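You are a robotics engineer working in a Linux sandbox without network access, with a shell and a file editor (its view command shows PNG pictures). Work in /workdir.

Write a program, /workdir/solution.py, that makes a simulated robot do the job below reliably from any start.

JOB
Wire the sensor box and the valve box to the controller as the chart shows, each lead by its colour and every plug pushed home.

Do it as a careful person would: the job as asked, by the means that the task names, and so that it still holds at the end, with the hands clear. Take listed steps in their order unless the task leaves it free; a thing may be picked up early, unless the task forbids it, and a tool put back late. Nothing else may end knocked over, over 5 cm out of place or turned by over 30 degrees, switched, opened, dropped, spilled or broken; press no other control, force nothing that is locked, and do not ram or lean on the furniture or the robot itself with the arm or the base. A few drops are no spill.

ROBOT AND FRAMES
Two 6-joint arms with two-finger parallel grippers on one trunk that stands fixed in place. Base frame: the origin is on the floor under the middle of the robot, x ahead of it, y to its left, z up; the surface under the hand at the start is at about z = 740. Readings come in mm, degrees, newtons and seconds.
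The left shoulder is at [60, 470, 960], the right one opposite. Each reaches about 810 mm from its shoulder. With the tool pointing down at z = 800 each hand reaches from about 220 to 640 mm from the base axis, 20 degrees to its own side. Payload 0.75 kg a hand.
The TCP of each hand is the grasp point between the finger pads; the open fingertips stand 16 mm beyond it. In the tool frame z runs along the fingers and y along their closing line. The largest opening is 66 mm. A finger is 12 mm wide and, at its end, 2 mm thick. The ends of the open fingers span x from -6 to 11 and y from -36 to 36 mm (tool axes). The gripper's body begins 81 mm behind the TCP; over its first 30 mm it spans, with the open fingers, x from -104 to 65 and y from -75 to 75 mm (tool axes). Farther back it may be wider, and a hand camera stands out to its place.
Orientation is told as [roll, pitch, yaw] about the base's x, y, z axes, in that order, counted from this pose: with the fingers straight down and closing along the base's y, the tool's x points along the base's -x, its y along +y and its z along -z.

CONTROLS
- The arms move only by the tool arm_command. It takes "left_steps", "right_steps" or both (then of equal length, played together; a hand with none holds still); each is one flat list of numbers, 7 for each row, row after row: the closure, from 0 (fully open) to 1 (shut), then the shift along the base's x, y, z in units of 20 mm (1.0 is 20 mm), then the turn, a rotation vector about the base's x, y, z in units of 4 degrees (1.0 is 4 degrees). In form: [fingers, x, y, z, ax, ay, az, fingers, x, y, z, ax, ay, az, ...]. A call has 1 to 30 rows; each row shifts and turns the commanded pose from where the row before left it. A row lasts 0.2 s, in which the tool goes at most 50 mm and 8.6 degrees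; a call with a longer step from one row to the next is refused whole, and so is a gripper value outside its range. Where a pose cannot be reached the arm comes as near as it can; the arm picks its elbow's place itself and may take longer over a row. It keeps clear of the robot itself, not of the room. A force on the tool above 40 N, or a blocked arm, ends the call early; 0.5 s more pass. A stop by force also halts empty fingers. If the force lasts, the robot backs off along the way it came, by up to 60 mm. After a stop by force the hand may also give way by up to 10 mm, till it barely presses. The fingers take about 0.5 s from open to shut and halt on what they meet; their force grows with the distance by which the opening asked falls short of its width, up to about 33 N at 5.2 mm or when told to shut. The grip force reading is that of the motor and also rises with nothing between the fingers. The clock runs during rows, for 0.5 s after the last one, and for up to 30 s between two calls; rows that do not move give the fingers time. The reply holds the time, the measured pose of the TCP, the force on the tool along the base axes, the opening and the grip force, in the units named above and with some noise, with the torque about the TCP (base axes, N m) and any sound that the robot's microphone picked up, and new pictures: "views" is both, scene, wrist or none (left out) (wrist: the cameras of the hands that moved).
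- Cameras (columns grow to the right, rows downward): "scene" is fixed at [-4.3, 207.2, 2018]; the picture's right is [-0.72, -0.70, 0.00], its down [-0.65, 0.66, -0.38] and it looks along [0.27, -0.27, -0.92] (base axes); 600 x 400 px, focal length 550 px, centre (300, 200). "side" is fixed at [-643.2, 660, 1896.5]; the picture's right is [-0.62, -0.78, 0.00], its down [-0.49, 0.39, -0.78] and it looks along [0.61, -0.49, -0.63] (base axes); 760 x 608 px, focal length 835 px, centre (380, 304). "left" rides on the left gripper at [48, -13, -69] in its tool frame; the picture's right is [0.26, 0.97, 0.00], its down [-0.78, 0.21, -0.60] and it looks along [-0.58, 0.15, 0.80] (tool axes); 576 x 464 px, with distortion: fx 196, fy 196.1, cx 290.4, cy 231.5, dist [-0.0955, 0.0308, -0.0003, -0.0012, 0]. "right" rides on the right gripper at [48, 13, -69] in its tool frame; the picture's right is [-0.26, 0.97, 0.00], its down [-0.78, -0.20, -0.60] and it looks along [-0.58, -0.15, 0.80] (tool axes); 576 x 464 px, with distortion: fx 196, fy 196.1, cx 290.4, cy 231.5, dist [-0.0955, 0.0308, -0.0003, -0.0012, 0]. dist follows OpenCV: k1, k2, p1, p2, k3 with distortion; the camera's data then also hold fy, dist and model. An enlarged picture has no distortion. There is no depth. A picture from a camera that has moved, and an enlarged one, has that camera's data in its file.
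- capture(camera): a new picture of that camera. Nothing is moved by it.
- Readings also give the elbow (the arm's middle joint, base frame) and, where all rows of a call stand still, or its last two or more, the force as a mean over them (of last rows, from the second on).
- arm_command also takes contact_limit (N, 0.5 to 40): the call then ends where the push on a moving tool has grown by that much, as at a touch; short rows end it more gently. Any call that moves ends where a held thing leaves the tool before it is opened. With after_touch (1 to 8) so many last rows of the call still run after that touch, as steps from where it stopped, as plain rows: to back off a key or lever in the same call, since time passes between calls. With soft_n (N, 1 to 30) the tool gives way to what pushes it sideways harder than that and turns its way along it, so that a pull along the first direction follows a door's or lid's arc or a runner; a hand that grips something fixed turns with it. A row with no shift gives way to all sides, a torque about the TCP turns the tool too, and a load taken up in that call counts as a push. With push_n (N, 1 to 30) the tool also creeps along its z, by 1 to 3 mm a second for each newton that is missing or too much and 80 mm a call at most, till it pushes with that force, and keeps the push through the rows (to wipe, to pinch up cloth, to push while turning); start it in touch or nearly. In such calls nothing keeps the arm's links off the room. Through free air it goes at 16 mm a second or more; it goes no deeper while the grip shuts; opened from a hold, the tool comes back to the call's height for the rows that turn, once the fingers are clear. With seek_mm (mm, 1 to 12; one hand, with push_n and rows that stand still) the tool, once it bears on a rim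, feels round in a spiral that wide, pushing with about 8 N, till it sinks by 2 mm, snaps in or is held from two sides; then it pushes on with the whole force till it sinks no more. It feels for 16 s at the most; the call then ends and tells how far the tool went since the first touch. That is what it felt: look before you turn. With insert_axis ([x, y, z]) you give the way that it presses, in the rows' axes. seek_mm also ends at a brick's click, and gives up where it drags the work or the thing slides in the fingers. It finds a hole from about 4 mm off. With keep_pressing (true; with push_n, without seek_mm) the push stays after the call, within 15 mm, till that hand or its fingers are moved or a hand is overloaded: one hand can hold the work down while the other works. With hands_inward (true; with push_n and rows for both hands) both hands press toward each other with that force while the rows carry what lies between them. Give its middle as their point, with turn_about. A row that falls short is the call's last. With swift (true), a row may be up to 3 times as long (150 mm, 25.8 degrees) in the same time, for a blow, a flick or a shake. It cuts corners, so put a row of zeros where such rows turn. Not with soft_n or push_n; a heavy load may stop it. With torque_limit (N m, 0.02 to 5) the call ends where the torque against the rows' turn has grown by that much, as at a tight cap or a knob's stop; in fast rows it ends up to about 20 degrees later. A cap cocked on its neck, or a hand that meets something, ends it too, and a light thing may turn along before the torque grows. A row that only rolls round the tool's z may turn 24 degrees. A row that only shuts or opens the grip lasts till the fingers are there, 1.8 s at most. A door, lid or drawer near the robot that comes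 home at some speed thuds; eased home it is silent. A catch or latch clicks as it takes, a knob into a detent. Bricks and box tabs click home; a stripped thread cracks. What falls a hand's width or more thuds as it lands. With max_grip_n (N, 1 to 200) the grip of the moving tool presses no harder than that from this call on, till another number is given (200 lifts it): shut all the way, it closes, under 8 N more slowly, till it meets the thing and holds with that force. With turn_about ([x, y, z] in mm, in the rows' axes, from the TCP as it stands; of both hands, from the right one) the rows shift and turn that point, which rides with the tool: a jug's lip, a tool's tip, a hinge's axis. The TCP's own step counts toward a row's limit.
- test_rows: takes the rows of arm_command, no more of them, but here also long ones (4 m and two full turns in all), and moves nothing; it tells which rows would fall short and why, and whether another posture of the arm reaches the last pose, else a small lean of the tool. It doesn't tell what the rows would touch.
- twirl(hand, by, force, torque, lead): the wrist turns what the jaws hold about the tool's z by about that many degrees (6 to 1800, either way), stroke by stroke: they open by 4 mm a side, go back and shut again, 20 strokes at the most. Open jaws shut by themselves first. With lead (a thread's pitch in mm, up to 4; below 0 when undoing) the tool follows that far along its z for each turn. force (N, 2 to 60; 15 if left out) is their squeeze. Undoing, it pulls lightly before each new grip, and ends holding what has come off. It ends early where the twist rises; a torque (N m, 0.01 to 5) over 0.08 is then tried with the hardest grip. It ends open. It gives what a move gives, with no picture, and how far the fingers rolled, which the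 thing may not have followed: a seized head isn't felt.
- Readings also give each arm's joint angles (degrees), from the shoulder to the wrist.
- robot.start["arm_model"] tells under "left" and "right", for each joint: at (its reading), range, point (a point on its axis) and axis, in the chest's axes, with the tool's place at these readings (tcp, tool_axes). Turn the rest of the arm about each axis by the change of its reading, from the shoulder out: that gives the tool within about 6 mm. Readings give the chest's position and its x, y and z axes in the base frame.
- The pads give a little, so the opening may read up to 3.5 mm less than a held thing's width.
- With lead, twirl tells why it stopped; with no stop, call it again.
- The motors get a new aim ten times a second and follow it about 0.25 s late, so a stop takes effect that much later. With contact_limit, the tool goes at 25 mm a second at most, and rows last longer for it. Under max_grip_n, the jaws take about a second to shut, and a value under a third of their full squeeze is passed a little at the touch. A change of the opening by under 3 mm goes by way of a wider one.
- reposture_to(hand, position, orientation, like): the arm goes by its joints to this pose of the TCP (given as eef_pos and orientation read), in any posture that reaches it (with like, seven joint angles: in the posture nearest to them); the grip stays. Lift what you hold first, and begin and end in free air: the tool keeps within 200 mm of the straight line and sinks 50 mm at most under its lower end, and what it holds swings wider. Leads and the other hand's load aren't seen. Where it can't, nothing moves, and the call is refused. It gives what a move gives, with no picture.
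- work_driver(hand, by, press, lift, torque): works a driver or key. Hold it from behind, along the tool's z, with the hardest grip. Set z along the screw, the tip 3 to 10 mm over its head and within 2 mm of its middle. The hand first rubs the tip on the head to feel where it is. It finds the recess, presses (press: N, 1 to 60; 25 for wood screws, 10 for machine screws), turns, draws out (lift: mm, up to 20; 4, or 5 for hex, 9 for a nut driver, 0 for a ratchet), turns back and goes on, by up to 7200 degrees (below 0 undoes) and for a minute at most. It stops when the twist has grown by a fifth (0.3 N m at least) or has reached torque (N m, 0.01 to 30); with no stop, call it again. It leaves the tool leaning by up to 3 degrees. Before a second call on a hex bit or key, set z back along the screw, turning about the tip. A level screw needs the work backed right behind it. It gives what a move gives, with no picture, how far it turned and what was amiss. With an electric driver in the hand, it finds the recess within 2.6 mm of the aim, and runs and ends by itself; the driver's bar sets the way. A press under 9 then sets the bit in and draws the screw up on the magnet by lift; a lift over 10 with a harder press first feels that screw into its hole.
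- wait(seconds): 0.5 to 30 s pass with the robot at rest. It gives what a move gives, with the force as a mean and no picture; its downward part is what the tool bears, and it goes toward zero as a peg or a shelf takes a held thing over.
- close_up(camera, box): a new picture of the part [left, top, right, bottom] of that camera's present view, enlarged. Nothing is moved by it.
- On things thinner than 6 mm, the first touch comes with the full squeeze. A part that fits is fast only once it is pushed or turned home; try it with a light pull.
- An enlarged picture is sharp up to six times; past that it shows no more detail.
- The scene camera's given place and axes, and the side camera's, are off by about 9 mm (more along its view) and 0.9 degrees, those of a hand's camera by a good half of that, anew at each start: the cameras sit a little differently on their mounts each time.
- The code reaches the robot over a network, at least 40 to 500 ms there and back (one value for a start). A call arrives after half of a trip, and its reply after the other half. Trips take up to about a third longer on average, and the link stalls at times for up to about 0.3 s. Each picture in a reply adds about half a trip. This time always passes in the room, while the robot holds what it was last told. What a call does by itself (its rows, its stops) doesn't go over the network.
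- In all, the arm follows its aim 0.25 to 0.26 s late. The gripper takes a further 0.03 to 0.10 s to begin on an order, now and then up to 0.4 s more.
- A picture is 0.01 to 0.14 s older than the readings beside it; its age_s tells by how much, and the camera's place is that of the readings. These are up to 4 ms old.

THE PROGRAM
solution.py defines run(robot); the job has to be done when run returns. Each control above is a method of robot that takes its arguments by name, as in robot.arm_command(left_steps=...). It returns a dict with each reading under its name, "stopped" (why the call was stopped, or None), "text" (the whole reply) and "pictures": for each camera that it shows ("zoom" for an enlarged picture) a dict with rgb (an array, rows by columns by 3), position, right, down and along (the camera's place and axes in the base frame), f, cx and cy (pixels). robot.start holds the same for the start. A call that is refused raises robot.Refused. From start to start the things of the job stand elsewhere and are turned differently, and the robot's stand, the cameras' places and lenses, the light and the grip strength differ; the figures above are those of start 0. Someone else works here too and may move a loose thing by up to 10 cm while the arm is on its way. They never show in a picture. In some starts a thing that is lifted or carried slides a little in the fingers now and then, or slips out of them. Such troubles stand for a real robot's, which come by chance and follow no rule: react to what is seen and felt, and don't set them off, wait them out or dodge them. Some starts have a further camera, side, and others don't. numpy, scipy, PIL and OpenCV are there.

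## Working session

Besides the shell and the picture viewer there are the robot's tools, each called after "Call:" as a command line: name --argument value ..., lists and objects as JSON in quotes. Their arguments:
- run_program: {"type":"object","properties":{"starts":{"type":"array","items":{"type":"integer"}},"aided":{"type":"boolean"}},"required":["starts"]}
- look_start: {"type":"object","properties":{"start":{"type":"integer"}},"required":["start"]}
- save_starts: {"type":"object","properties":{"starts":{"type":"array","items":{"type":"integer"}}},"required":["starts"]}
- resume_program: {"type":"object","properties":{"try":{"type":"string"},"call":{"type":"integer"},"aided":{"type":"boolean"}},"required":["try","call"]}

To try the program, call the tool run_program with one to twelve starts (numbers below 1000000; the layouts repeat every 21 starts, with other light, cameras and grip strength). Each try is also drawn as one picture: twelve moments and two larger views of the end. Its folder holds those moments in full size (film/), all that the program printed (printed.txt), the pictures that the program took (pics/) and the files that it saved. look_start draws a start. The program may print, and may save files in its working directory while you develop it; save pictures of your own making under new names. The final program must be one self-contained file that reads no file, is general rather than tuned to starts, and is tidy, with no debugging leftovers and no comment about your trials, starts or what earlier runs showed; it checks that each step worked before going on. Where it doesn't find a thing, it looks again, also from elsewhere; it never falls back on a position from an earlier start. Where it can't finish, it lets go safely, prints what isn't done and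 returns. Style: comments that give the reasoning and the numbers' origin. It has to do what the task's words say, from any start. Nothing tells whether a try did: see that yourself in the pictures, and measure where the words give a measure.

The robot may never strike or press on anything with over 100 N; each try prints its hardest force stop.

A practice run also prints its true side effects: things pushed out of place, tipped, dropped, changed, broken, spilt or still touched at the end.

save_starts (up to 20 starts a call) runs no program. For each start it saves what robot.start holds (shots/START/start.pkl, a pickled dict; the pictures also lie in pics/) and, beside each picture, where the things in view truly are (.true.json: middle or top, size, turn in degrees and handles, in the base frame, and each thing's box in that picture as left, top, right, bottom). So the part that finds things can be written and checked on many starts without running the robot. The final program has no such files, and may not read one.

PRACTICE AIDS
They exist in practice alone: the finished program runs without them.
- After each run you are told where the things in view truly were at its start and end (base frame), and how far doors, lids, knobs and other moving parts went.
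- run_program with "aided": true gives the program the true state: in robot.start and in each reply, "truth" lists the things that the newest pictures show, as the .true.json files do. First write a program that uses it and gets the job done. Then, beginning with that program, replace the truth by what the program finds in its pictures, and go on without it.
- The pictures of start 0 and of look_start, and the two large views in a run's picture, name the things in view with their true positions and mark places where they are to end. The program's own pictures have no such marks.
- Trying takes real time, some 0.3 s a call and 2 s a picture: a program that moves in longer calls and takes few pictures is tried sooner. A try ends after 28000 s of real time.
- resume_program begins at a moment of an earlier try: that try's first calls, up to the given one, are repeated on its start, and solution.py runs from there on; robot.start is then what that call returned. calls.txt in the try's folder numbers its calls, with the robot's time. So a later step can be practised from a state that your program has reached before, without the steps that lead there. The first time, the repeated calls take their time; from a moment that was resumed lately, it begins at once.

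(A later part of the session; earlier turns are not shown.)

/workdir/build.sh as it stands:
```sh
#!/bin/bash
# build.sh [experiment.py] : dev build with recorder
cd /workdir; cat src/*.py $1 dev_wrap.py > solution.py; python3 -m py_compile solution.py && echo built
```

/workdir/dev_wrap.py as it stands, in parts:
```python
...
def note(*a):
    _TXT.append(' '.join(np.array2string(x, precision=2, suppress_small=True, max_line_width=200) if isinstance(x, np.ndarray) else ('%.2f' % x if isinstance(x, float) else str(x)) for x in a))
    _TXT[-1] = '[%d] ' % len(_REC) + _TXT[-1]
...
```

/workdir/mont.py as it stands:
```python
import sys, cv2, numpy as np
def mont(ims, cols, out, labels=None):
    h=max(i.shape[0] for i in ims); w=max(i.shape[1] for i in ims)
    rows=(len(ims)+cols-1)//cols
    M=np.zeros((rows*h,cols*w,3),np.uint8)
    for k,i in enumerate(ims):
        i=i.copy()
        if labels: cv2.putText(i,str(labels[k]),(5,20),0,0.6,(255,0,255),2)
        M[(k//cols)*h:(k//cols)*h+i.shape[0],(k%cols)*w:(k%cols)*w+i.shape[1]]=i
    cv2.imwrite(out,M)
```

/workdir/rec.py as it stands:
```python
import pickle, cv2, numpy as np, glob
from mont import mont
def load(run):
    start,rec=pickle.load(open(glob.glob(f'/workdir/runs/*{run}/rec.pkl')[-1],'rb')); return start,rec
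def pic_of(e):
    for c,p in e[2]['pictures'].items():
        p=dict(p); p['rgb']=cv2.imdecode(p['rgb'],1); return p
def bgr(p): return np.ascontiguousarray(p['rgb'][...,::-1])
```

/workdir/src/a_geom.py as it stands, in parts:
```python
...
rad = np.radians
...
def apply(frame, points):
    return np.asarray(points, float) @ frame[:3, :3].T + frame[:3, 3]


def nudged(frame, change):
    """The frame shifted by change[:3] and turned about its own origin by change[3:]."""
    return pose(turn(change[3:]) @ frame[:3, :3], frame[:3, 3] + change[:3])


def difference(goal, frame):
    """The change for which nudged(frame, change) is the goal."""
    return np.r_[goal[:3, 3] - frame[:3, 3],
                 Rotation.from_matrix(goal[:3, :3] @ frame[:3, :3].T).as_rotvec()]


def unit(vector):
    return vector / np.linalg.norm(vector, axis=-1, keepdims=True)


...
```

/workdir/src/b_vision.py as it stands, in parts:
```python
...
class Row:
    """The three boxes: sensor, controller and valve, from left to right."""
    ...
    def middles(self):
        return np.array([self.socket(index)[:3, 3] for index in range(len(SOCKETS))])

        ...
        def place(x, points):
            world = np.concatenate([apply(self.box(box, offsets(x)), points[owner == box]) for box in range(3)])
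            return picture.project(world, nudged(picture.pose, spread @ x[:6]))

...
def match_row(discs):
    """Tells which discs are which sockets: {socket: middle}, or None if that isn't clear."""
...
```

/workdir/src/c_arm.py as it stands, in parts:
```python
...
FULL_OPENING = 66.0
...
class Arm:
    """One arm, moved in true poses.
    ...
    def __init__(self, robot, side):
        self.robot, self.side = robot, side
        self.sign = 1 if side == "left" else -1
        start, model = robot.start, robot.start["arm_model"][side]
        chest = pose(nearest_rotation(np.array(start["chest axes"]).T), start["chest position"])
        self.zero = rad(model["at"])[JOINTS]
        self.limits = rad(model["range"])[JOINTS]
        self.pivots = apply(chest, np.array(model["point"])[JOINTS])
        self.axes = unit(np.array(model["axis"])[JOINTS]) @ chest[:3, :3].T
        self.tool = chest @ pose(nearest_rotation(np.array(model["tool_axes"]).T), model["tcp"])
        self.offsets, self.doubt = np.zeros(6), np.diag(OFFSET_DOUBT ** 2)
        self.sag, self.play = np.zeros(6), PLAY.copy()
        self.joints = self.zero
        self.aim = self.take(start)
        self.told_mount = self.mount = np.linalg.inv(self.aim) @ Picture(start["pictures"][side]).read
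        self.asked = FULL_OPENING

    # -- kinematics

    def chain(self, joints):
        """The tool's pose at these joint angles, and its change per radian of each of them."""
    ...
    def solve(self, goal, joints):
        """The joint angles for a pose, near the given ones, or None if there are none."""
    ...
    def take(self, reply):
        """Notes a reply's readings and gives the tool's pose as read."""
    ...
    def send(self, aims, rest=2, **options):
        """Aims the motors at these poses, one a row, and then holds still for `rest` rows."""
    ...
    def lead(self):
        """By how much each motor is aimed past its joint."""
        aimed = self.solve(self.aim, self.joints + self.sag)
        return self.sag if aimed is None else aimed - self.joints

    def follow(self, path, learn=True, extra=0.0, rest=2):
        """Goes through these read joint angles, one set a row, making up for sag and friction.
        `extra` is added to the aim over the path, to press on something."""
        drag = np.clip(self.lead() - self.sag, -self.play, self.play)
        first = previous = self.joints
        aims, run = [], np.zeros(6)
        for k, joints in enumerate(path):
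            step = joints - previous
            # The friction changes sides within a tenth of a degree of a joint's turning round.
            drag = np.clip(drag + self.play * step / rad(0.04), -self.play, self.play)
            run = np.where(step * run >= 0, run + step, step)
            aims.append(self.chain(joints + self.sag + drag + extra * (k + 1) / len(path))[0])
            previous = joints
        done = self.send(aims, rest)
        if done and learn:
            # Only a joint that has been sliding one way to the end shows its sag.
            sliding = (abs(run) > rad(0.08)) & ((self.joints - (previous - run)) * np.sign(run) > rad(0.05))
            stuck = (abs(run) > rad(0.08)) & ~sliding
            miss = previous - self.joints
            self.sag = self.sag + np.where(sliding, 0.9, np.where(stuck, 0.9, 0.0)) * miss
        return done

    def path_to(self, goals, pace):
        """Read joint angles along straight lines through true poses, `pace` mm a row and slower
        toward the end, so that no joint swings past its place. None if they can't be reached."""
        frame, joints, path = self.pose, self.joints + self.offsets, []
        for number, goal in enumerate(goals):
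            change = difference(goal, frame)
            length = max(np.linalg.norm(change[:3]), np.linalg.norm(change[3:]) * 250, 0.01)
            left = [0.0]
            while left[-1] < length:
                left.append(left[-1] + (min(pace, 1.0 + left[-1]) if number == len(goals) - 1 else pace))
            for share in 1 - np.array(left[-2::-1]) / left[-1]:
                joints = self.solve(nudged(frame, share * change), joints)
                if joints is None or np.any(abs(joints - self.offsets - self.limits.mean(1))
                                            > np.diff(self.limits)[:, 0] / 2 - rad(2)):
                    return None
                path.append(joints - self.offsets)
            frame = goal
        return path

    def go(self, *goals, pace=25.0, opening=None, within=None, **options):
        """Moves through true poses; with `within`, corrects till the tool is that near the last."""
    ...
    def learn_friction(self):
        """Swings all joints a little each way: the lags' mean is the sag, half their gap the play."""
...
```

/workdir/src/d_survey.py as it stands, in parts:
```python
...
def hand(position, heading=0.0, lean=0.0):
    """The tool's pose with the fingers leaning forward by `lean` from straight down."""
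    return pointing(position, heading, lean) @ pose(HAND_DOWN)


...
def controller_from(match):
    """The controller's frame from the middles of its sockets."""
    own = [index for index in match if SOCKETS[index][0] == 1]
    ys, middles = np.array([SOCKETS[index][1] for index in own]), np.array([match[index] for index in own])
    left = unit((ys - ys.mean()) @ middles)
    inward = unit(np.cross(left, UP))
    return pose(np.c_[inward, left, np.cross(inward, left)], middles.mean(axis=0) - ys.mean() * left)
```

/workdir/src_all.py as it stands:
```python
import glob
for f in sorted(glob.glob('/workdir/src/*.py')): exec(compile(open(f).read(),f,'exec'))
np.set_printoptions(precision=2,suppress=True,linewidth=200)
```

View /workdir/v/a.png

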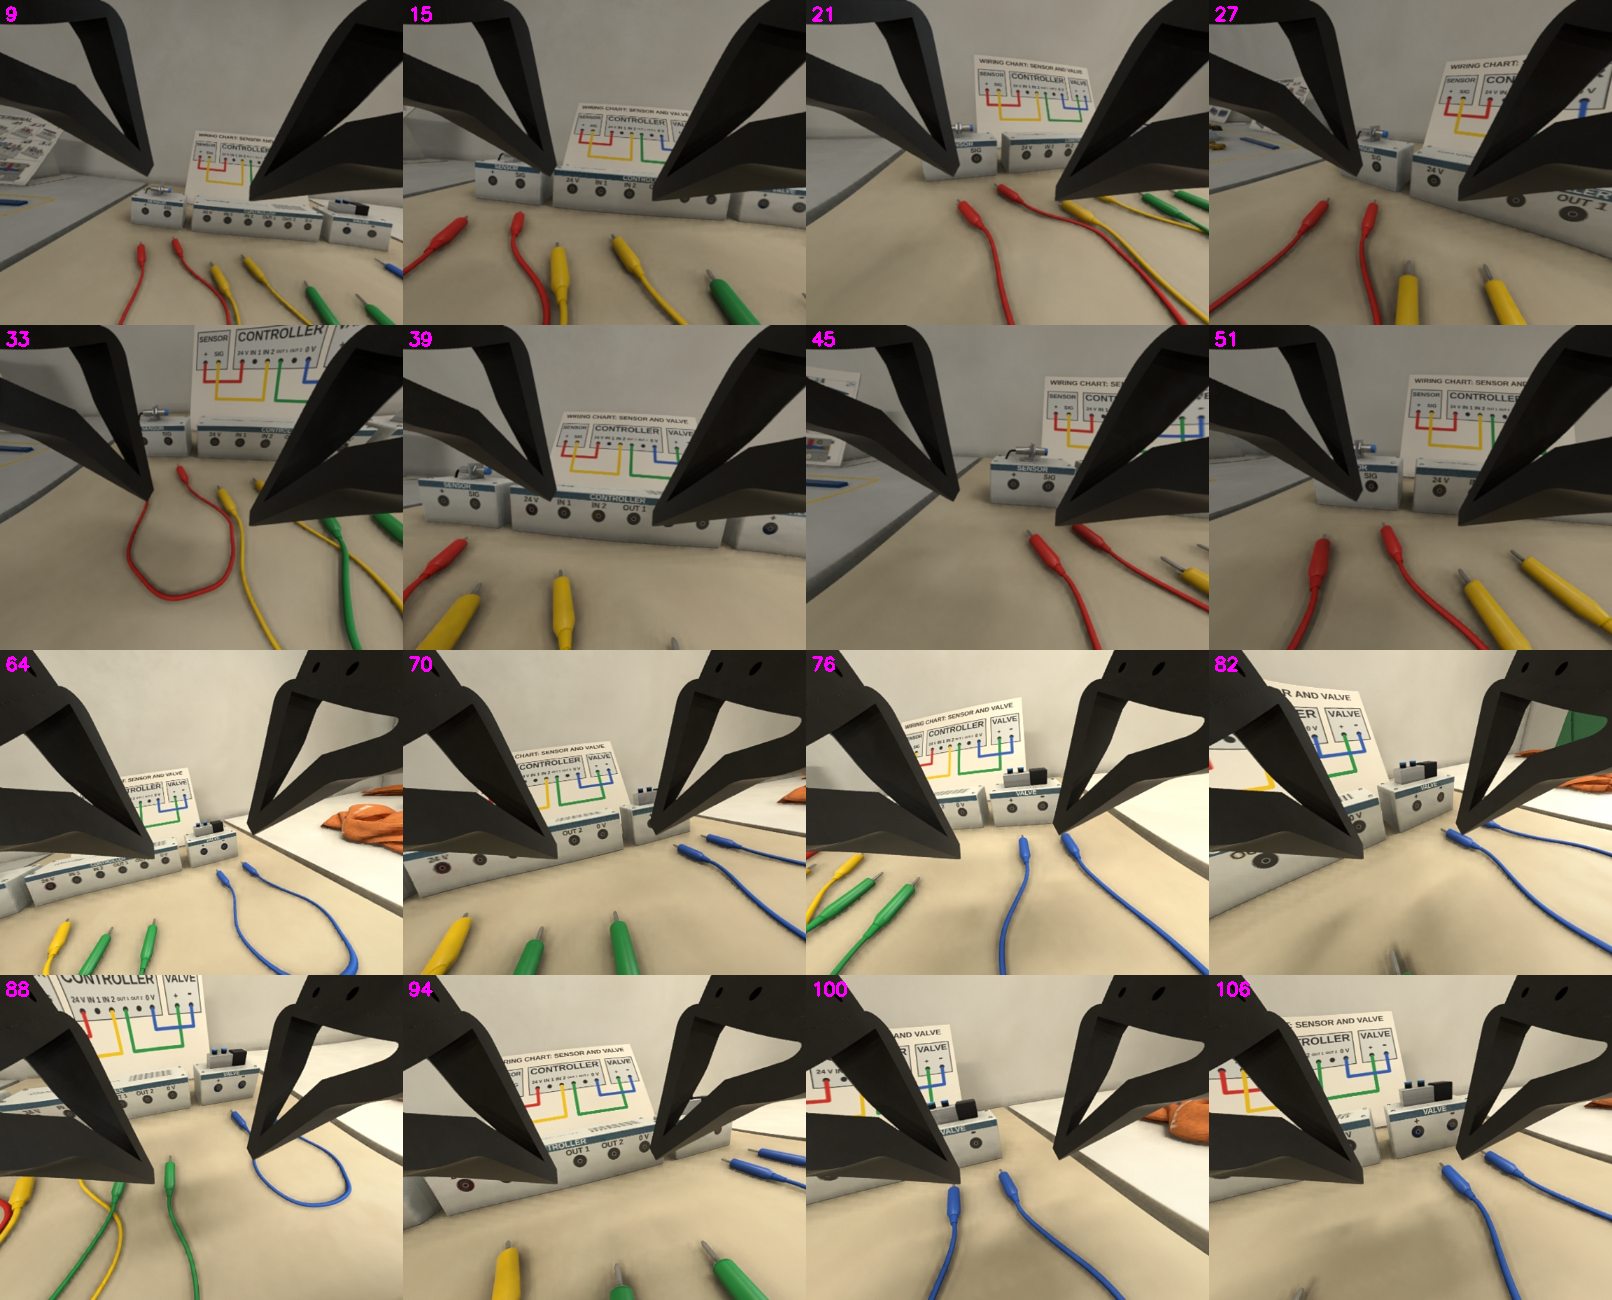

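```bash
cd /workdir && cat > t11.py <<'EOF'
import sys,pickle
exec(open('src_all.py').read())
from rec import *
run=sys.argv[1]
start,rec=load(run)
class R: pass
r=R(); r.start=start
plugs,obs=pickle.load(open(f'v/ba_{run}.pkl','rb'))
arms={s:Arm(r,s) for s in('left','right')}
# plug observations in camera frame
P=[];D=[]
for k,o in enumerate(obs):
    inv=np.linalg.inv(o['pose'])
    for c,f,*_ in o['plugs']:
        cand=[j for j,p in enumerate(plugs) if p[0]==c]
        j=min(cand,key=lambda j:np.linalg.norm(plugs[j][1]-f[:3,3]-[20,0,0]))
        P.append((k,j,apply(inv,f[:3,3]),inv[:3,:3]@f[:3,0]))
# sockets: first guess per arm
rowguess={}
for s in arms:
    for k,o in enumerate(obs):
        if o['side']==s and len(o['discs'])>=5:
            m=match_row(o['discs'])
            if m: rowguess[s]=Row(controller_from(m)); break
for k,o in enumerate(obs):
    inv=np.linalg.inv(o['pose']); mids=rowguess[o['side']].middles()
    for d in o['discs']:
        e=np.linalg.norm((mids-d)*[.4,1,.6],axis=1)
        if e.min()<19: D.append((k,e.argmin(),apply(inv,d)))
S0=rowguess['left'].middles()+[20,0,0]
NP=len(obs)//2
mode=sys.argv[2]
def unpack(x):
    S=S0+x[:30].reshape(10,3); ax,sp,sd=x[30:33]; dl=x[33:45].reshape(2,6); dm=x[45:57].reshape(2,6); dv=x[57:57+6*NP].reshape(-1,6); dp=x[57+6*NP:].reshape(-1,3)
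    return S,ax,sp,sd,dl,dm,dv,dp
def cams(x):
    S,ax,sp,sd,dl,dm,dv,dp=unpack(x)
    return [arms[o['side']].chain(o['joints']+rad(dl[int(o['side']=='right')]+dv[k//2]))[0]@nudged(o['mount'],dm[int(o['side']=='right')]*np.r_[1,1,1,rad([1,1,1])]) for k,o in enumerate(obs)]
def res(x,show=False):
    S,ax,sp,sd,dl,dm,dv,dp=unpack(x); C=[np.linalg.inv(c) for c in cams(x)]; out=[]; rp=[];rd=[]
    for k,j,l,a in P:
        w=apply(C[k],plugs[j][1]+dp[j]+ax*np.array([np.cos(plugs[j][2]),np.sin(plugs[j][2]),0]))
        n=np.linalg.norm(w); e=(unit(w)-unit(l))*n; g=(np.linalg.norm(l)*(1+sp)-n)
        out+=[*(e/0.3),g/(0.01*n)]; rp.append((np.linalg.norm(e),g,n))
    for k,j,l in D:
        w=apply(C[k],S[j]); n=np.linalg.norm(w); e=(unit(w)-unit(l))*n; g=(np.linalg.norm(l)*(1+sd)-n)
        out+=[*(e/0.2),g/(0.015*n)]; rd.append((np.linalg.norm(e),g,n))
    if show: print('plug',np.median(np.abs(rp),0),np.abs(rp).max(0),'disc',np.median(np.abs(rd),0),np.abs(rd).max(0))
    return np.r_[out,x[:30]/50,dl.ravel()/3,(dm/[1,1,1,.5,.5,.5]).ravel(),dv.ravel()/float(mode),dp.ravel()/[.3,.3,.1][0]]
x=np.zeros(57+6*NP+3*len(plugs))
x=least_squares(res,x,max_nfev=6).x
sol=least_squares(res,x,loss='soft_l1',max_nfev=25); x=sol.x; res(x,True)
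S,ax,sp,sd,dl,dm,dv,dp=unpack(x)
print('cost',sol.cost,len(P),len(D)); print(S,np.linalg.norm(np.diff(S,axis=0),axis=1)); print('axial',ax,'plug scale',1+sp,'disc scale',1+sd); print(dl); print(dm); print(dv)
C=cams(x)
for k in range(0,len(obs),2):
    d=difference(C[k]@np.linalg.inv(obs[k]['mount']),obs[k]['pose']@np.linalg.inv(obs[k]['mount'])); print(k,d[:3],np.degrees(d[3:]))
EOF
(time python3 t11.py 006_start1 0.3) > v/o1.txt 2>&1 & python3 t11.py 006_start12 0.3 > v/o2.txt; wait; cat v/o1.txt v/o2.txt
```

```text
plug [  1.19   2.06 181.8 ] [ 17.84  17.77 310.13] disc [  0.18   2.9  279.76] [  3.44  37.85 496.12]
cost 1209.3198954249615 40 47
[[ 509.19  308.57  747.83]
 [ 514.45  259.08  750.89]
 [ 522.09  172.67  757.07]
 [ 526.99  128.78  759.42]
 [ 531.85   84.79  761.92]
 [ 537.08   40.47  764.24]
 [ 542.58   -4.2   766.41]
 [ 548.42  -49.34  768.63]
 [ 559.21 -137.62  772.94]
 [ 565.2  -187.97  775.65]] [49.87 86.96 44.23 44.33 44.69 45.06 45.57 89.04 50.77]
axial 8.329770315513784 plug scale 1.0224022524466296 disc scale 0.996752894586476
[[-2.77  0.79 -2.11 -1.83 -0.49 -2.66]
 [-1.91  2.38 -1.3  -1.88 -1.08 -1.56]]
[[-1.3  -0.37  0.67  0.43  5.97  2.33]
 [ 0.34  1.12  1.56  0.4  -2.06 -1.5 ]]
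[[-1.98 -0.83 -1.01 -1.08 -0.1  -0.38]
 [-0.35 -0.77 -0.36 -0.09  0.08  0.33]
 [ 0.91  0.49 -0.03  0.56 -0.8   0.44]
 [-0.13  0.29  0.22 -0.1   0.95 -0.81]
 [-0.18 -0.25  0.08 -0.05  0.16  0.02]
 [-0.51 -0.3  -0.16  0.03  0.1   0.44]
 [ 1.4   0.84  0.24  0.01 -0.19 -0.06]
 [ 0.53  0.67  0.16  0.11 -0.13 -0.23]
 [-1.58  1.75  0.09 -1.69 -1.41 -0.04]
 [-0.54  1.91 -2.49  0.37  0.33 -1.58]
 [-0.77 -0.28 -0.35  0.87 -0.21  1.19]
 [ 1.5  -1.19  0.65  1.53  0.66  0.38]
 [ 0.93 -0.07  0.37  0.15  0.22 -0.02]
 [ 0.03  2.46 -2.05 -1.61 -2.02 -0.93]
 [-0.17 -0.83 -0.01 -2.61 -0.08 -0.29]
 [ 0.35 -0.5   0.08  0.31  0.57  0.18]]
0 [34.95 -3.28 12.54] [ 1.16  3.06 -1.6 ]
2 [28.88 -1.27  6.83] [ 1.36  3.83 -2.07]
4 [14.95 -4.09 -4.15] [ 2.73  3.76 -3.95]
6 [24.38 11.38 -4.49] [ 1.13  4.99 -3.18]
8 [24.08  3.39  0.03] [-0.08  3.75 -3.28]
10 [31.8   7.02  3.11] [ 1.68  3.89 -1.73]
12 [11.78 -2.02 -8.45] [ 2.26  5.21 -5.04]
14 [18.06  3.25 -7.69] [ 2.34  4.75 -4.06]
16 [ 28.16   0.22 -18.95] [-4.44 -2.78  2.43]
18 [ 26.65   1.72 -16.77] [-3.98 -2.65  2.06]
20 [20.77 -3.21 -5.38] [-0.16 -2.64  0.09]
22 [ 6.92  0.28 -6.1 ] [-2.52 -1.4   2.11]
24 [ 14.68  -1.73 -13.33] [-2.07 -2.93  3.07]
26 [ 26.39   4.3  -23.63] [-3.26 -4.16  4.56]
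28 [20.57 -2.77 -0.62] [-3.21 -3.89  4.67]
30 [16.04 -4.43 -7.43] [-2.57 -2.61  2.06]

real	0m45.434s
user	0m44.961s
sys	0m0.120s
plug [  0.08   1.45 183.74] [  0.22   6.13 346.23] disc [  0.03   0.96 283.21] [  0.06   3.41 407.35]
cost 35.36103729984643 51 36
[[ 514.84  290.12  776.22]
 [ 515.    239.97  776.08]
 [ 514.6   152.34  776.15]
 [ 514.6   107.29  776.13]
 [ 514.48   62.26  776.12]
 [ 514.57   17.32  776.06]
 [ 514.53  -27.6   776.02]
 [ 514.45  -72.47  775.98]
 [ 515.21 -159.89  775.5 ]
 [ 514.72 -209.68  775.67]] [50.16 87.63 45.05 45.03 44.93 44.92 44.87 87.43 49.8 ]
axial -1.5821877808316367 plug scale 1.0651172332262904 disc scale 0.997742300549262
[[-0.1   0.71 -0.58 -2.45  1.86 -1.54]
 [-0.09  0.18  0.05 -1.19  0.61  0.93]]
[[ 0.23 -0.66  0.42 -0.04 -0.12  0.13]
 [-0.03 -0.57  0.6  -0.32 -0.39  0.12]]
[[-0.28  0.15  0.23 -0.14 -0.1  -0.03]
 [-0.09  0.09  0.04 -0.02  0.07 -0.08]
 [-0.02 -0.05  0.03  0.08 -0.13  0.07]
 [ 0.1   0.04 -0.15 -0.05  0.13 -0.04]
 [ 0.15 -0.29  0.08  0.07  0.15  0.02]
 [ 0.01  0.11 -0.09 -0.06 -0.03 -0.07]
 [ 0.02 -0.06 -0.04  0.06 -0.04  0.07]
 [ 0.04 -0.04 -0.07  0.04 -0.03  0.04]
 [-0.16 -0.02  0.18 -0.03 -0.05  0.05]
 [-0.02 -0.09  0.09  0.02  0.09  0.  ]
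 [-0.09  0.08 -0.08 -0.07 -0.07 -0.03]
 [ 0.18 -0.05  0.02  0.02  0.06 -0.04]
 [ 0.    0.    0.    0.   -0.    0.  ]
 [ 0.08 -0.07  0.02  0.04  0.07 -0.03]
 [-0.01  0.16 -0.18  0.   -0.02  0.05]
 [ 0.02  0.01 -0.05  0.   -0.07  0.  ]]
0 [8.53 1.92 2.61] [ 3.43 -2.46 -1.5 ]
2 [7.85 1.89 1.83] [ 3.44 -2.4  -1.64]
4 [ 4.41  4.28 -1.95] [ 3.4  -1.22 -2.3 ]
6 [6.28 4.62 0.94] [ 3.77 -1.03 -2.1 ]
8 [ 3.01  6.05 -0.6 ] [ 3.1  -0.64 -2.87]
10 [7.07 3.24 0.41] [ 3.63 -2.03 -1.64]
12 [ 5.48  4.16 -0.14] [ 3.53 -0.98 -2.32]
14 [ 5.67  4.16 -0.34] [ 3.56 -1.18 -2.21]
16 [ 4.5  -3.32  0.59] [ 0.01 -1.4  -0.38]
18 [ 3.59 -3.27  1.13] [-0.08 -1.36 -0.36]
20 [ 3.01 -3.27 -1.4 ] [-0.3  -0.61 -0.23]
22 [ 1.79 -3.44  0.23] [-0.68 -1.26 -0.35]
24 [ 2.83 -4.72 -1.71] [-0.78 -0.87 -0.54]
26 [ 2.84 -3.27  0.59] [-0.22 -1.23 -0.48]
28 [ 2.68 -2.95 -1.05] [-0.38 -0.79 -0.28]
30 [ 2.7 -3.3 -0.6] [-0.36 -0.95 -0.3 ]
```

```bash
cd /workdir && python3 - <<'EOF'
s=open('t11.py').read()
s=s.replace("    if show: print(","    if show==2: return np.array(rp),np.array(rd)\n    if show: print(")
s=s.replace("x=least_squares(res,x,max_nfev=6).x","""x[30:33]=-1.6,.065,0
sel=np.r_[0:30,33:45]
def sub(y):
    z=x.copy(); z[sel]=y; return res(z)/10
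x[sel]=least_squares(sub,x[sel],loss='cauchy',max_nfev=40).x
rp,rd=res(x,2); print([(P[k][0],P[k][1],rp[k].round(1)) for k in np.flatnonzero(rp[:,0]>2)],[(D[k][0],D[k][1],rd[k].round(1)) for k in np.flatnonzero(rd[:,0]>2)])
P=[p for p,e in zip(P,rp) if e[0]<6];D=[p for p,e in zip(D,rd) if e[0]<6]
""")
open('t11.py','w').write(s)
EOF
python3 t11.py 006_start1 0.3
```

```text
[(11, 1, array([  2.5,   0.5, 209.2]))] []
plug [  0.08   1.24 188.5 ] [  0.54   5.36 316.22] disc [  0.03   0.81 276.69] [  0.1    4.96 494.77]
cost 33.68731863867433 40 47
[[ 515.66  290.61  775.58]
 [ 515.52  240.09  775.64]
 [ 514.98  152.24  775.84]
 [ 514.91  107.11  775.86]
 [ 514.83   62.07  775.89]
 [ 514.65   17.06  775.96]
 [ 514.67  -27.96  775.93]
 [ 514.56  -72.93  775.94]
 [ 514.47 -160.15  775.94]
 [ 514.52 -210.18  775.85]] [50.52 87.86 45.12 45.04 45.01 45.02 44.96 87.23 50.03]
axial -1.8114274005921196 plug scale 1.0613584747307896 disc scale 1.0021131076393759
[[ 1.35  0.93 -1.09 -5.28  1.25 -4.39]
 [-1.31  0.08 -0.51  3.    1.41 -2.21]]
[[ 0.16 -0.43  0.19  0.04 -0.21  0.14]
 [ 0.05 -1.01  0.64 -0.56 -0.26  0.08]]
[[-0.13  0.07  0.03 -0.03  0.03 -0.05]
 [-0.11  0.04 -0.04 -0.06  0.02 -0.05]
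 [ 0.03 -0.03  0.03  0.07 -0.07  0.06]
 [ 0.1  -0.02  0.   -0.01  0.1   0.  ]
 [ 0.18 -0.1   0.09  0.06  0.07 -0.01]
 [-0.07  0.12 -0.16 -0.11 -0.05 -0.05]
 [ 0.01 -0.07  0.05  0.06 -0.02  0.05]
 [ 0.01 -0.   -0.03  0.   -0.08  0.01]
 [-0.12 -0.1   0.08  0.07 -0.02  0.02]
 [ 0.06 -0.1   0.01  0.06  0.14  0.04]
 [-0.06  0.06 -0.01 -0.05 -0.14 -0.05]
 [ 0.07 -0.    0.06 -0.06  0.04 -0.08]
 [ 0.13 -0.12  0.05  0.05  0.08 -0.01]
 [ 0.06 -0.12  0.08  0.06  0.07  0.03]
 [-0.09  0.35 -0.26 -0.1  -0.11  0.  ]
 [-0.06  0.14 -0.06 -0.01 -0.04  0.02]]
0 [  5.27 -13.79   9.33] [ 5.27 -4.49 -7.24]
2 [  3.36 -14.73   6.83] [ 5.45 -4.16 -7.64]
4 [ 2.65 -7.99  0.55] [ 5.19 -3.19 -8.9 ]
6 [ 5.99 -7.48  5.19] [ 5.75 -2.62 -7.96]
8 [ 3.8  -1.82  0.25] [ 4.16 -2.78 -9.17]
10 [  3.25 -11.36   5.83] [ 5.82 -4.25 -7.26]
12 [ 5.86 -7.9   1.99] [ 5.53 -2.11 -8.98]
14 [ 4.58 -8.99  2.42] [ 5.55 -2.92 -8.59]
16 [  5.3  -11.63  -2.44] [-0.92  1.48 -2.35]
18 [  6.34 -12.26  -1.77] [-0.7   1.34 -2.3 ]
20 [ 6.54 -9.27 -1.42] [-0.05  0.94 -1.97]
22 [ 1.14 -9.33 -2.78] [-0.17  2.22 -1.22]
24 [ 0.11 -4.35  0.42] [ 0.69  2.34 -0.8 ]
26 [  5.04 -11.21  -2.98] [-0.4   2.06 -1.57]
28 [  5.28 -10.1   -2.35] [-0.14  0.88 -2.14]
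30 [  4.66 -10.56  -2.72] [-0.08  1.48 -1.9 ]
```

```bash
cd /workdir
python3 - <<'EOF'
s=open('src/c_arm.py').read()
a=s.index("    def follow("); b=s.index("    def go(")
new='''    def follow(self, path, learn=True, extra=0.0, rest=2):
        """Goes through these read joint angles, one set a row, making up for sag and friction.
        `extra` is added to the aim over the path, to press on something."""
        drag = side = np.clip(self.lead() - self.sag, -self.play, self.play)
        previous, aims, run = self.joints, [], np.zeros(6)
        # How far each joint has still to go one way; it is not worth turning round for 0.03 degrees.
        steps = np.diff(np.r_[[previous], path], axis=0)
        for k in range(len(steps) - 2, -1, -1):
            steps[k] += np.where(steps[k] * steps[k + 1] > 0, steps[k + 1], 0)
        for k, (joints, ahead) in enumerate(zip(path, steps)):
            side = np.where(abs(ahead) > rad(0.03), self.play * np.sign(ahead), side)
            # A sudden change of aim would make the joint swing past its place.
            drag = drag + self.rate * (side - drag)
            run = np.where((joints - previous) * run >= 0, run, 0) + joints - previous
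            aims.append(self.chain(joints + self.sag + drag + extra * (k + 1) / len(path))[0])
            previous = joints
        done = self.send(aims, rest)
        if done and learn:
            self.sag = self.sag + np.where(abs(run) > rad(0.03), previous - self.joints, 0.0)
        return done

    def path_to(self, goals, pace):
        """Read joint angles along straight lines through true poses, `pace` mm a row and slower
        toward the end, so that no joint swings past its place. None if they can't be reached."""
        frame, joints, path = self.pose, self.joints + self.offsets, []
        for number, goal in enumerate(goals):
            change = difference(goal, frame)
            length = max(np.linalg.norm(change[:3]), np.linalg.norm(change[3:]) * 250, 0.01)
            left = [0.0]
            while left[-1] < length:
                gentle = min(0.5, length / self.least) + self.grow * left[-1]
                left.append(left[-1] + (min(pace, gentle) if number == len(goals) - 1 else pace))
            for share in 1 - np.array(left[-2::-1]) / left[-1]:
                joints = self.solve(nudged(frame, share * change), joints)
                if joints is None or np.any(abs(joints - self.offsets - self.limits.mean(1))
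                                            > np.diff(self.limits)[:, 0] / 2 - rad(2)):
                    return None
                path.append(joints - self.offsets)
            frame = goal
        return path

'''
s=s[:a]+new+s[b:]
s=s.replace("        self.asked = FULL_OPENING\n","        self.asked = FULL_OPENING\n        self.rate, self.least, self.grow = 0.5, 20, 0.5\n",1)
open('src/c_arm.py','w').write(s)
EOF
cat > exp2.py <<'EOF'

def run(robot):
    rng=np.random.default_rng(0)
    arms=[Arm(robot,s) for s in ('left','right')]
    for a in arms:
        a.go(hand([280,a.sign*380,950],0,rad(20)))
    for a in arms:
        s=a.sign
        g0=hand([420,s*150+40,860],0,rad(35))
        a.go(g0)
        for rep in range(2):
            a.learn_friction(); note('sag',np.degrees(a.sag),'play',np.degrees(a.play))
        play=a.play.copy()
        for k in range(3):
            q=a.joints.copy(); a.take(robot.wait(seconds=2.0)); note('creep',np.degrees(a.joints-q),'lead',np.degrees(a.lead()))
        for name,pl,rate,least,grow in (('A',1.0,.5,20,.5),('B',0.7,.5,20,.5),('C',0.5,.5,20,.5),('D',0.7,.35,50,.35)):
            a.play=play*pl; a.rate,a.least,a.grow=rate,least,grow
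            for t in range(4):
                g=nudged(g0,np.r_[rng.normal(size=3)*(4 if t%2 else 25),0,0,0])
                for k in range(3):
                    ok=a.go(g); e=difference(a.pose,g); note(name,t,k,e[:3],np.degrees(e[3:]),'sag',np.degrees(a.sag))
        a.go(hand([280,a.sign*380,950],0,rad(20)))
EOF
./build.sh exp2.py
```

```text
built
```

Call:
run_program --starts '[1,12]' --aided true

```text
start 1: the program ran to its end; ended at 324 s after 116 calls; force stops 0; side effects: none; picture: runs/007_start1/film.png
truly, at the start (base frame, mm): red lab lead middle [349.0, 183.0, 743.0]; red lab plug middle [428.0, 258.0, 746.0], turned -63.0 degrees; red lab plug middle [456.0, 204.0, 746.0], turned -63.0 degrees; yellow lab lead middle [317.0, 67.0, 743.0]; yellow lab plug middle [402.0, 134.0, 746.0], turned -67.0 degrees; yellow lab plug middle [425.0, 79.0, 746.0], turned -67.0 degrees; green lab lead middle [275.0, -2.0, 744.0]; green lab plug middle [382.0, 12.0, 746.0], turned -99.0 degrees; green lab plug middle [375.0, -49.0, 746.0], turned -97.0 degrees; blue lab lead middle [350.0, -212.0, 743.0]; blue lab plug middle [452.0, -176.0, 746.0], turned -86.0 degrees; blue lab plug middle [455.0, -235.0, 746.0], turned -86.0 degrees
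truly, at the end (base frame, mm): red lab lead middle [349.0, 183.0, 743.0]; red lab plug middle [428.0, 258.0, 746.0], turned -63.0 degrees; red lab plug middle [456.0, 204.0, 746.0], turned -63.0 degrees; yellow lab lead middle [317.0, 67.0, 743.0]; yellow lab plug middle [402.0, 134.0, 746.0], turned -67.0 degrees; yellow lab plug middle [425.0, 79.0, 746.0], turned -67.0 degrees; green lab lead middle [275.0, -2.0, 744.0]; green lab plug middle [382.0, 12.0, 746.0], turned -99.0 degrees; green lab plug middle [375.0, -49.0, 746.0], turned -97.0 degrees; blue lab lead middle [350.0, -212.0, 743.0]; blue lab plug middle [452.0, -176.0, 746.0], turned -86.0 degrees; blue lab plug middle [455.0, -235.0, 746.0], turned -86.0 degrees; pressure gauge middle [370.0, 655.0, 765.0], turned -90.0 degrees; orange t-shirt middle [439.0, -623.0, 764.0], its own corners (two of the hem, then the upper outer ends) [[371.0, -634.0, 741.0], [396.0, -632.0, 742.0], [472.0, -669.0, 741.0], [364.0, -514.0, 741.0]], the middle of its top edge [485.0, -574.0, 742.0], 21% lying open

start 12: the program ran to its end; ended at 324 s after 116 calls; force stops 0; side effects: none; picture: runs/007_start12/film.png
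truly, at the start (base frame, mm): red lab lead middle [342.0, 244.0, 743.0]; red lab plug middle [410.0, 329.0, 746.0], turned -55.0 degrees; red lab plug middle [445.0, 280.0, 746.0], turned -55.0 degrees; yellow lab lead middle [308.0, 119.0, 743.0]; yellow lab plug middle [401.0, 175.0, 746.0], turned -75.0 degrees; yellow lab plug middle [416.0, 117.0, 746.0], turned -75.0 degrees; green lab lead middle [356.0, -50.0, 743.0]; green lab plug middle [425.0, 34.0, 746.0], turned -56.0 degrees; green lab plug middle [459.0, -16.0, 746.0], turned -55.0 degrees; blue lab lead middle [339.0, -127.0, 744.0]; blue lab plug middle [441.0, -107.0, 746.0], turned -96.0 degrees; blue lab plug middle [444.0, -168.0, 746.0], turned -97.0 degrees; wiring chart middle [740.0, -61.0, 873.0], turned -90.0 degrees
truly, at the end (base frame, mm): red lab lead middle [342.0, 244.0, 743.0]; red lab plug middle [410.0, 329.0, 746.0], turned -55.0 degrees; red lab plug middle [445.0, 280.0, 746.0], turned -55.0 degrees; yellow lab lead middle [308.0, 119.0, 743.0]; yellow lab plug middle [401.0, 175.0, 746.0], turned -75.0 degrees; yellow lab plug middle [416.0, 117.0, 746.0], turned -75.0 degrees; green lab lead middle [356.0, -50.0, 743.0]; green lab plug middle [425.0, 34.0, 746.0], turned -56.0 degrees; green lab plug middle [459.0, -16.0, 746.0], turned -55.0 degrees; blue lab lead middle [339.0, -127.0, 744.0]; blue lab plug middle [441.0, -107.0, 746.0], turned -96.0 degrees; blue lab plug middle [444.0, -168.0, 746.0], turned -97.0 degrees; pressure gauge middle [370.0, 655.0, 765.0], turned -90.0 degrees; orange t-shirt middle [439.0, -623.0, 764.0], its own corners (two of the hem, then the upper outer ends) [[371.0, -634.0, 741.0], [396.0, -631.0, 742.0], [472.0, -669.0, 741.0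], [364.0, -514.0, 741.0]], the middle of its top edge [485.0, -574.0, 742.0], 21% lying open
```

```bash
cd /workdir; head -56 runs/007_start1/log.txt; tail -1 runs/007_start1/log.txt; cat > t12.py <<'EOF'
import re,glob,sys,numpy as np,collections
np.set_printoptions(precision=2,suppress=True)
d=collections.defaultdict(list)
for f in glob.glob(f'runs/{sys.argv[1]}_*/log.txt'):
    for l in open(f):
        m=re.match(r'\[\d+\] ([A-Z]) (\d) (\d) \[(.*?)\]',l)
        if m: d[m[1],int(m[2])%2,int(m[3])].append(np.linalg.norm(np.array(m[4].split(),float)))
for k in sorted(d): print(k,np.mean(d[k]).round(2),np.max(d[k]).round(2))
EOF
python3 t12.py 007; grep -h 'play\|creep' runs/007_start*/log.txt
```

```text
[5] sag [ 0.09  0.22 -0.77  0.26  0.4   0.2 ] play [0.36 0.67 0.58 0.21 0.16 0.19]
[7] sag [ 0.19  0.38 -0.9   0.28  0.84  0.17] play [0.14 0.63 0.42 0.31 0.12 0.33]
[8] creep [-0.02 -0.05  0.06 -0.01 -0.02 -0.  ] lead [ 0.07 -0.2  -0.53 -0.02  0.98  0.49]
[9] creep [-0.02 -0.01 -0.04  0.07  0.01 -0.1 ] lead [ 0.09 -0.19 -0.49 -0.1   0.96  0.6 ]
[10] creep [ 0.   -0.03 -0.01  0.05  0.08  0.03] lead [ 0.09 -0.16 -0.49 -0.15  0.89  0.57]
[11] A 0 0 [ 1.06  1.2  -1.51] [0.25 0.3  0.07] sag [ 0.44  0.12 -0.7  -0.15  0.75  0.77]
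[12] A 0 1 [ 0.96 -0.4   0.49] [-0.  -0.2 -0. ] sag [ 0.44  0.05 -0.56  0.12  0.73  0.59]
[13] A 0 2 [-2.24 -0.7  -0.11] [-0.25  0.1  -0.07] sag [ 0.44  0.27 -0.9   0.05  0.73  0.34]
[14] A 1 0 [-0.02 -0.36  0.65] [ 0.16 -0.3  -0.38] sag [ 0.44  0.35 -1.02  0.64  0.79  0.16]
[15] A 1 1 [-1.22 -0.46 -1.05] [-0.08  0.3   0.34] sag [ 0.31  0.23 -0.93  0.15  0.6   0.11]
[16] A 1 2 [ 0.68 -1.46  0.25] [ 0.24 -0.3  -0.73] sag [ 0.22  0.13 -0.85  0.7   0.79  0.3 ]
[17] A 2 0 [-0.2  -1.58  0.59] [-0.25 -0.1  -0.27] sag [ 0.14  0.2  -0.87  0.81  1.07  0.25]
[18] A 2 1 [ 0.6  -0.38 -0.41] [-0.17  0.3   0.49] sag [ 0.19 -0.   -0.87 -0.1   0.82  0.67]
[19] A 2 2 [1.6  0.62 2.79] [ 0.  -0.7  0.2] sag [ 0.17  0.24 -0.94  1.09  0.62 -0.48]
[20] A 3 0 [-1.24  2.29 -1.17] [-0.34  0.7   0.77] sag [ 0.44  0.38 -1.12 -0.11  0.62 -0.11]
[21] A 3 1 [ 1.26 -1.31  0.93] [ 0.48 -0.6  -0.55] sag [ 0.23  0.22 -0.92  0.92  0.62 -0.39]
[22] A 3 2 [-2.44 -1.01 -0.47] [-0.16  0.4  -0.01] sag [ 0.02  0.33 -1.01  0.19  0.63 -0.03]
[23] B 0 0 [3.53 1.67 2.45] [-0.08 -0.3  -0.06] sag [ 0.58  0.64 -1.02  0.53  0.63  0.3 ]
[24] B 0 1 [-1.27  0.67 -1.85] [0.16 0.1  0.41] sag [ 0.39  0.38 -1.02  0.48  0.34 -0.21]
[25] B 0 2 [-0.17 -2.43 -0.25] [ 0.08 -0.1  -0.54] sag [ 0.18  0.18 -0.78  0.69  0.42 -0.05]
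[26] B 1 0 [-3.47 -0.42 -3.23] [-0.17  0.5   0.09] sag [-0.07  0.06 -1.16  0.37  0.68 -0.37]
[27] B 1 1 [ 1.23 -0.62  1.57] [ 0.41 -0.2  -0.51] sag [-0.07  0.07 -0.88  0.4   0.45  0.39]
[28] B 1 2 [ 0.83 -0.52  0.47] [-0.08 -0.1  -0.26] sag [-0.07  0.07 -0.82  0.4   0.68  0.56]
[29] B 2 0 [ 0.61 -0.26  0.61] [-0.49 -0.2   0.35] sag [-0.02  0.13 -0.88  0.77  0.91 -0.29]
[30] B 2 1 [-0.39  1.34  0.21] [0.08 0.2  0.46] sag [ 0.02  0.22 -0.86  0.26  0.53 -0.09]
[31] B 2 2 [0.91 0.44 0.91] [ 0.16 -0.1   0.21] sag [ 0.04  0.21 -0.86  0.21  0.17 -0.04]
[32] B 3 0 [1.83 0.16 1.09] [-0.  -0.   0.2] sag [ 0.22  0.14 -0.47 -0.15 -0.05  0.39]
[33] B 3 1 [ 1.03  0.56 -0.71] [-0.16 -0.2  -0.22] sag [ 0.42  0.11 -0.71  0.48  0.5  -0.01]
[34] B 3 2 [-1.17  0.26 -0.71] [-0.   0.1  0.1] sag [ 0.33  0.11 -0.88  0.48  0.48 -0.23]
[35] C 0 0 [-0.79 -1.85  3.29] [-0.41 -0.3  -0.49] sag [ 0.18  0.65 -1.13  0.66  0.84 -0.21]
[36] C 0 1 [-0.79 -0.15 -1.51] [0.16 0.2  0.11] sag [ 0.07  0.44 -1.05  0.45  0.66 -0.21]
[37] C 0 2 [ 0.31 -0.25 -0.91] [-0.   0.1  0.1] sag [ 0.09  0.25 -0.89  0.3   0.63 -0.17]
[38] C 1 0 [ 2.79  1.53 -2.78] [ 0.33 -0.    0.23] sag [ 0.43 -0.36 -0.59  0.66  0.62 -0.33]
[39] C 1 1 [-1.51  0.13  0.82] [0.16 0.4  0.31] sag [ 0.29 -0.22 -0.4  -0.4   0.62  0.41]
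[40] C 1 2 [-1.41  0.23  0.22] [ 0.49  0.1  -0.56] sag [ 0.15 -0.07 -0.55 -0.57  0.45  1.18]
[41] C 2 0 [2.74 1.63 1.28] [ 0.  -0.5  0. ] sag [ 0.48  0.03 -0.65  0.33  0.59  0.7 ]
[42] C 2 1 [-1.06  1.13 -0.32] [-0.17  0.2   0.69] sag [ 0.44  0.11 -0.76 -0.01  0.35  0.28]
[43] C 2 2 [ 0.94 -0.57  1.48] [-0.  -0.4 -0.2] sag [ 0.4   0.2  -0.73  0.56  0.34 -0.01]
[44] C 3 0 [-3.46 -3.56  1.98] [-0.25  0.1  -0.37] sag [-0.18  0.55 -0.76  0.01  0.21  0.28]
[45] C 3 1 [ 2.24 -0.06  1.28] [-0.25 -0.3  -0.27] sag [ 0.1   0.64 -0.76  0.38  0.66  0.34]
[46] C 3 2 [ 0.74  2.24 -1.02] [-0.08  0.2   0.74] sag [ 0.35  0.54 -0.76  0.14  0.51  0.04]
[47] D 0 0 [ 1.05  1.74 -3.2 ] [0.41 0.4  0.29] sag [ 0.62  0.03 -0.56 -0.19  0.34  0.39]
[48] D 0 1 [ 0.15 -1.36  0.6 ] [ 0.08 -0.2  -0.64] sag [ 0.53  0.06 -0.56  0.09  0.59  0.69]
[49] D 0 2 [-0.95  0.34  0.8 ] [-0.16 -0.    0.29] sag [ 0.44  0.06 -0.56  0.02  0.45  0.37]
[50] D 1 0 [-2.27 -0.66  0.94] [-0.25  0.   -0.47] sag [ 0.28  0.5  -1.05  0.04  0.87  0.45]
[51] D 1 1 [ 0.73  0.54 -0.26] [ 0.57 -0.2   0.1 ] sag [ 0.17  0.26 -0.82  0.04  0.3   0.25]
[52] D 1 2 [-0.37 -0.76 -0.46] [ 0.08  0.2  -0.04] sag [ 0.1   0.14 -0.63 -0.38  0.15  0.65]
[53] D 2 0 [-0.55 -1.23 -0.01] [-0.33 -0.1  -0.03] sag [-0.01  0.18 -0.74 -0.16  0.44  0.18]
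[54] D 2 1 [1.25 0.67 0.39] [-0.08 -0.1   0.34] sag [ 0.11  0.12 -0.6  -0.06  0.34 -0.1 ]
[55] D 2 2 [ 1.05 -0.13  0.29] [ 0.08 -0.   -0.34] sag [ 0.25  0.07 -0.45 -0.24  0.48  0.54]
[56] D 3 0 [ 1.06  1.97 -0.84] [ 0.41 -0.   -0.11] sag [ 0.48 -0.03 -0.51 -0.05  0.44  0.83]
[57] D 3 1 [-1.64 -1.83 -0.24] [-0.74  0.09  0.58] sag [ 0.23  0.   -0.57 -0.19  0.58 -0.18]
[58] D 3 2 [ 0.86 -0.93  1.36] [ 0.4  -0.5  -1.01] sag [ 0.16  0.   -0.63  0.66  0.8   0.12]
[62] sag [ 0.17  0.45 -1.71  0.59  1.29 -0.04] play [0.18 0.66 0.48 0.23 0.09 0.12]
[64] sag [ 0.03  0.31 -1.43  0.25  0.9  -0.  ] play [0.36 0.87 0.72 0.39 0.4  0.16]
[65] creep [-0.02 -0.06  0.06  0.   -0.01 -0.02] lead [-0.31 -0.5  -0.77 -0.15  0.51 -0.15]
[116] real 238.18 cpu 1.53 pics 0
('A', 0, 0) 2.71 4.24
('A', 0, 1) 3.13 9.5
('A', 0, 2) 4.02 9.77
('A', 1, 0) 3.22 7.89
('A', 1, 1) 3.67 6.89
('A', 1, 2) 2.99 4.93
('B', 0, 0) 2.87 4.81
('B', 0, 1) 1.68 3.05
('B', 0, 2) 2.12 4.07
('B', 1, 0) 2.35 5.43
('B', 1, 1) 1.6 3.43
('B', 1, 2) 1.91 4.36
('C', 0, 0) 3.79 6.39
('C', 0, 1) 1.66 2.84
('C', 0, 2) 2.15 3.72
('C', 1, 0) 3.68 6.66
('C', 1, 1) 1.63 2.9
('C', 1, 2) 2.12 3.54
('D', 0, 0) 2.46 4.38
('D', 0, 1) 2.8 6.42
('D', 0, 2) 2.7 5.39
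('D', 1, 0) 3.12 5.54
('D', 1, 1) 2.32 5.09
('D', 1, 2) 2.19 4.93
[5] sag [ 0.09  0.22 -0.77  0.26  0.4   0.2 ] play [0.36 0.67 0.58 0.21 0.16 0.19]
[7] sag [ 0.19  0.38 -0.9   0.28  0.84  0.17] play [0.14 0.63 0.42 0.31 0.12 0.33]
[8] creep [-0.02 -0.05  0.06 -0.01 -0.02 -0.  ] lead [ 0.07 -0.2  -0.53 -0.02  0.98  0.49]
[9] creep [-0.02 -0.01 -0.04  0.07  0.01 -0.1 ] lead [ 0.09 -0.19 -0.49 -0.1   0.96  0.6 ]
[10] creep [ 0.   -0.03 -0.01  0.05  0.08  0.03] lead [ 0.09 -0.16 -0.49 -0.15  0.89  0.57]
[62] sag [ 0.17  0.45 -1.71  0.59  1.29 -0.04] play [0.18 0.66 0.48 0.23 0.09 0.12]
[64] sag [ 0.03  0.31 -1.43  0.25  0.9  -0.  ] play [0.36 0.87 0.72 0.39 0.4  0.16]
[65] creep [-0.02 -0.06  0.06  0.   -0.01 -0.02] lead [-0.31 -0.5  -0.77 -0.15  0.51 -0.15]
[66] creep [-0.02 -0.06  0.03  0.03  0.01 -0.05] lead [-0.29 -0.44 -0.8  -0.17  0.5  -0.1 ]
[67] creep [-0.04 -0.03  0.    0.02  0.05  0.02] lead [-0.25 -0.41 -0.8  -0.2   0.45 -0.12]
[5] sag [ 0.    0.31 -1.1   0.2   0.59  0.25] play [0.23 0.6  0.45 0.23 0.15 0.29]
[7] sag [ 0.04  0.39 -1.27  0.37  0.68 -0.32] play [0.26 0.58 0.48 0.43 0.13 0.14]
[8] creep [-0.02 -0.04  0.07 -0.04 -0.03  0.03] lead [-0.2  -0.15 -0.86 -0.03  0.57 -0.21]
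[9] creep [-0.01 -0.06  0.04  0.02  0.   -0.03] lead [-0.19 -0.1  -0.9  -0.05  0.57 -0.18]
[10] creep [-0.05  0.01  0.   -0.03 -0.04 -0.01] lead [-0.14 -0.11 -0.91 -0.02  0.61 -0.17]
[62] sag [-0.07  0.38 -1.33  0.67  0.52 -0.33] play [0.22 0.69 0.45 0.31 0.14 0.19]
[64] sag [ 0.08  0.82 -1.74  0.64  1.05 -0.2 ] play [0.21 0.74 0.76 0.45 0.2  0.12]
[65] creep [-0.02 -0.06  0.06  0.   -0.01 -0.02] lead [-0.1   0.13 -1.04  0.19  0.86 -0.11]
[66] creep [-0.01 -0.03  0.08 -0.05  0.02  0.14] lead [-0.09  0.16 -1.12  0.24  0.84 -0.25]
[67] creep [-0.02 -0.05  0.04  0.01 -0.   -0.03] lead [-0.07  0.21 -1.15  0.23  0.84 -0.22]
```

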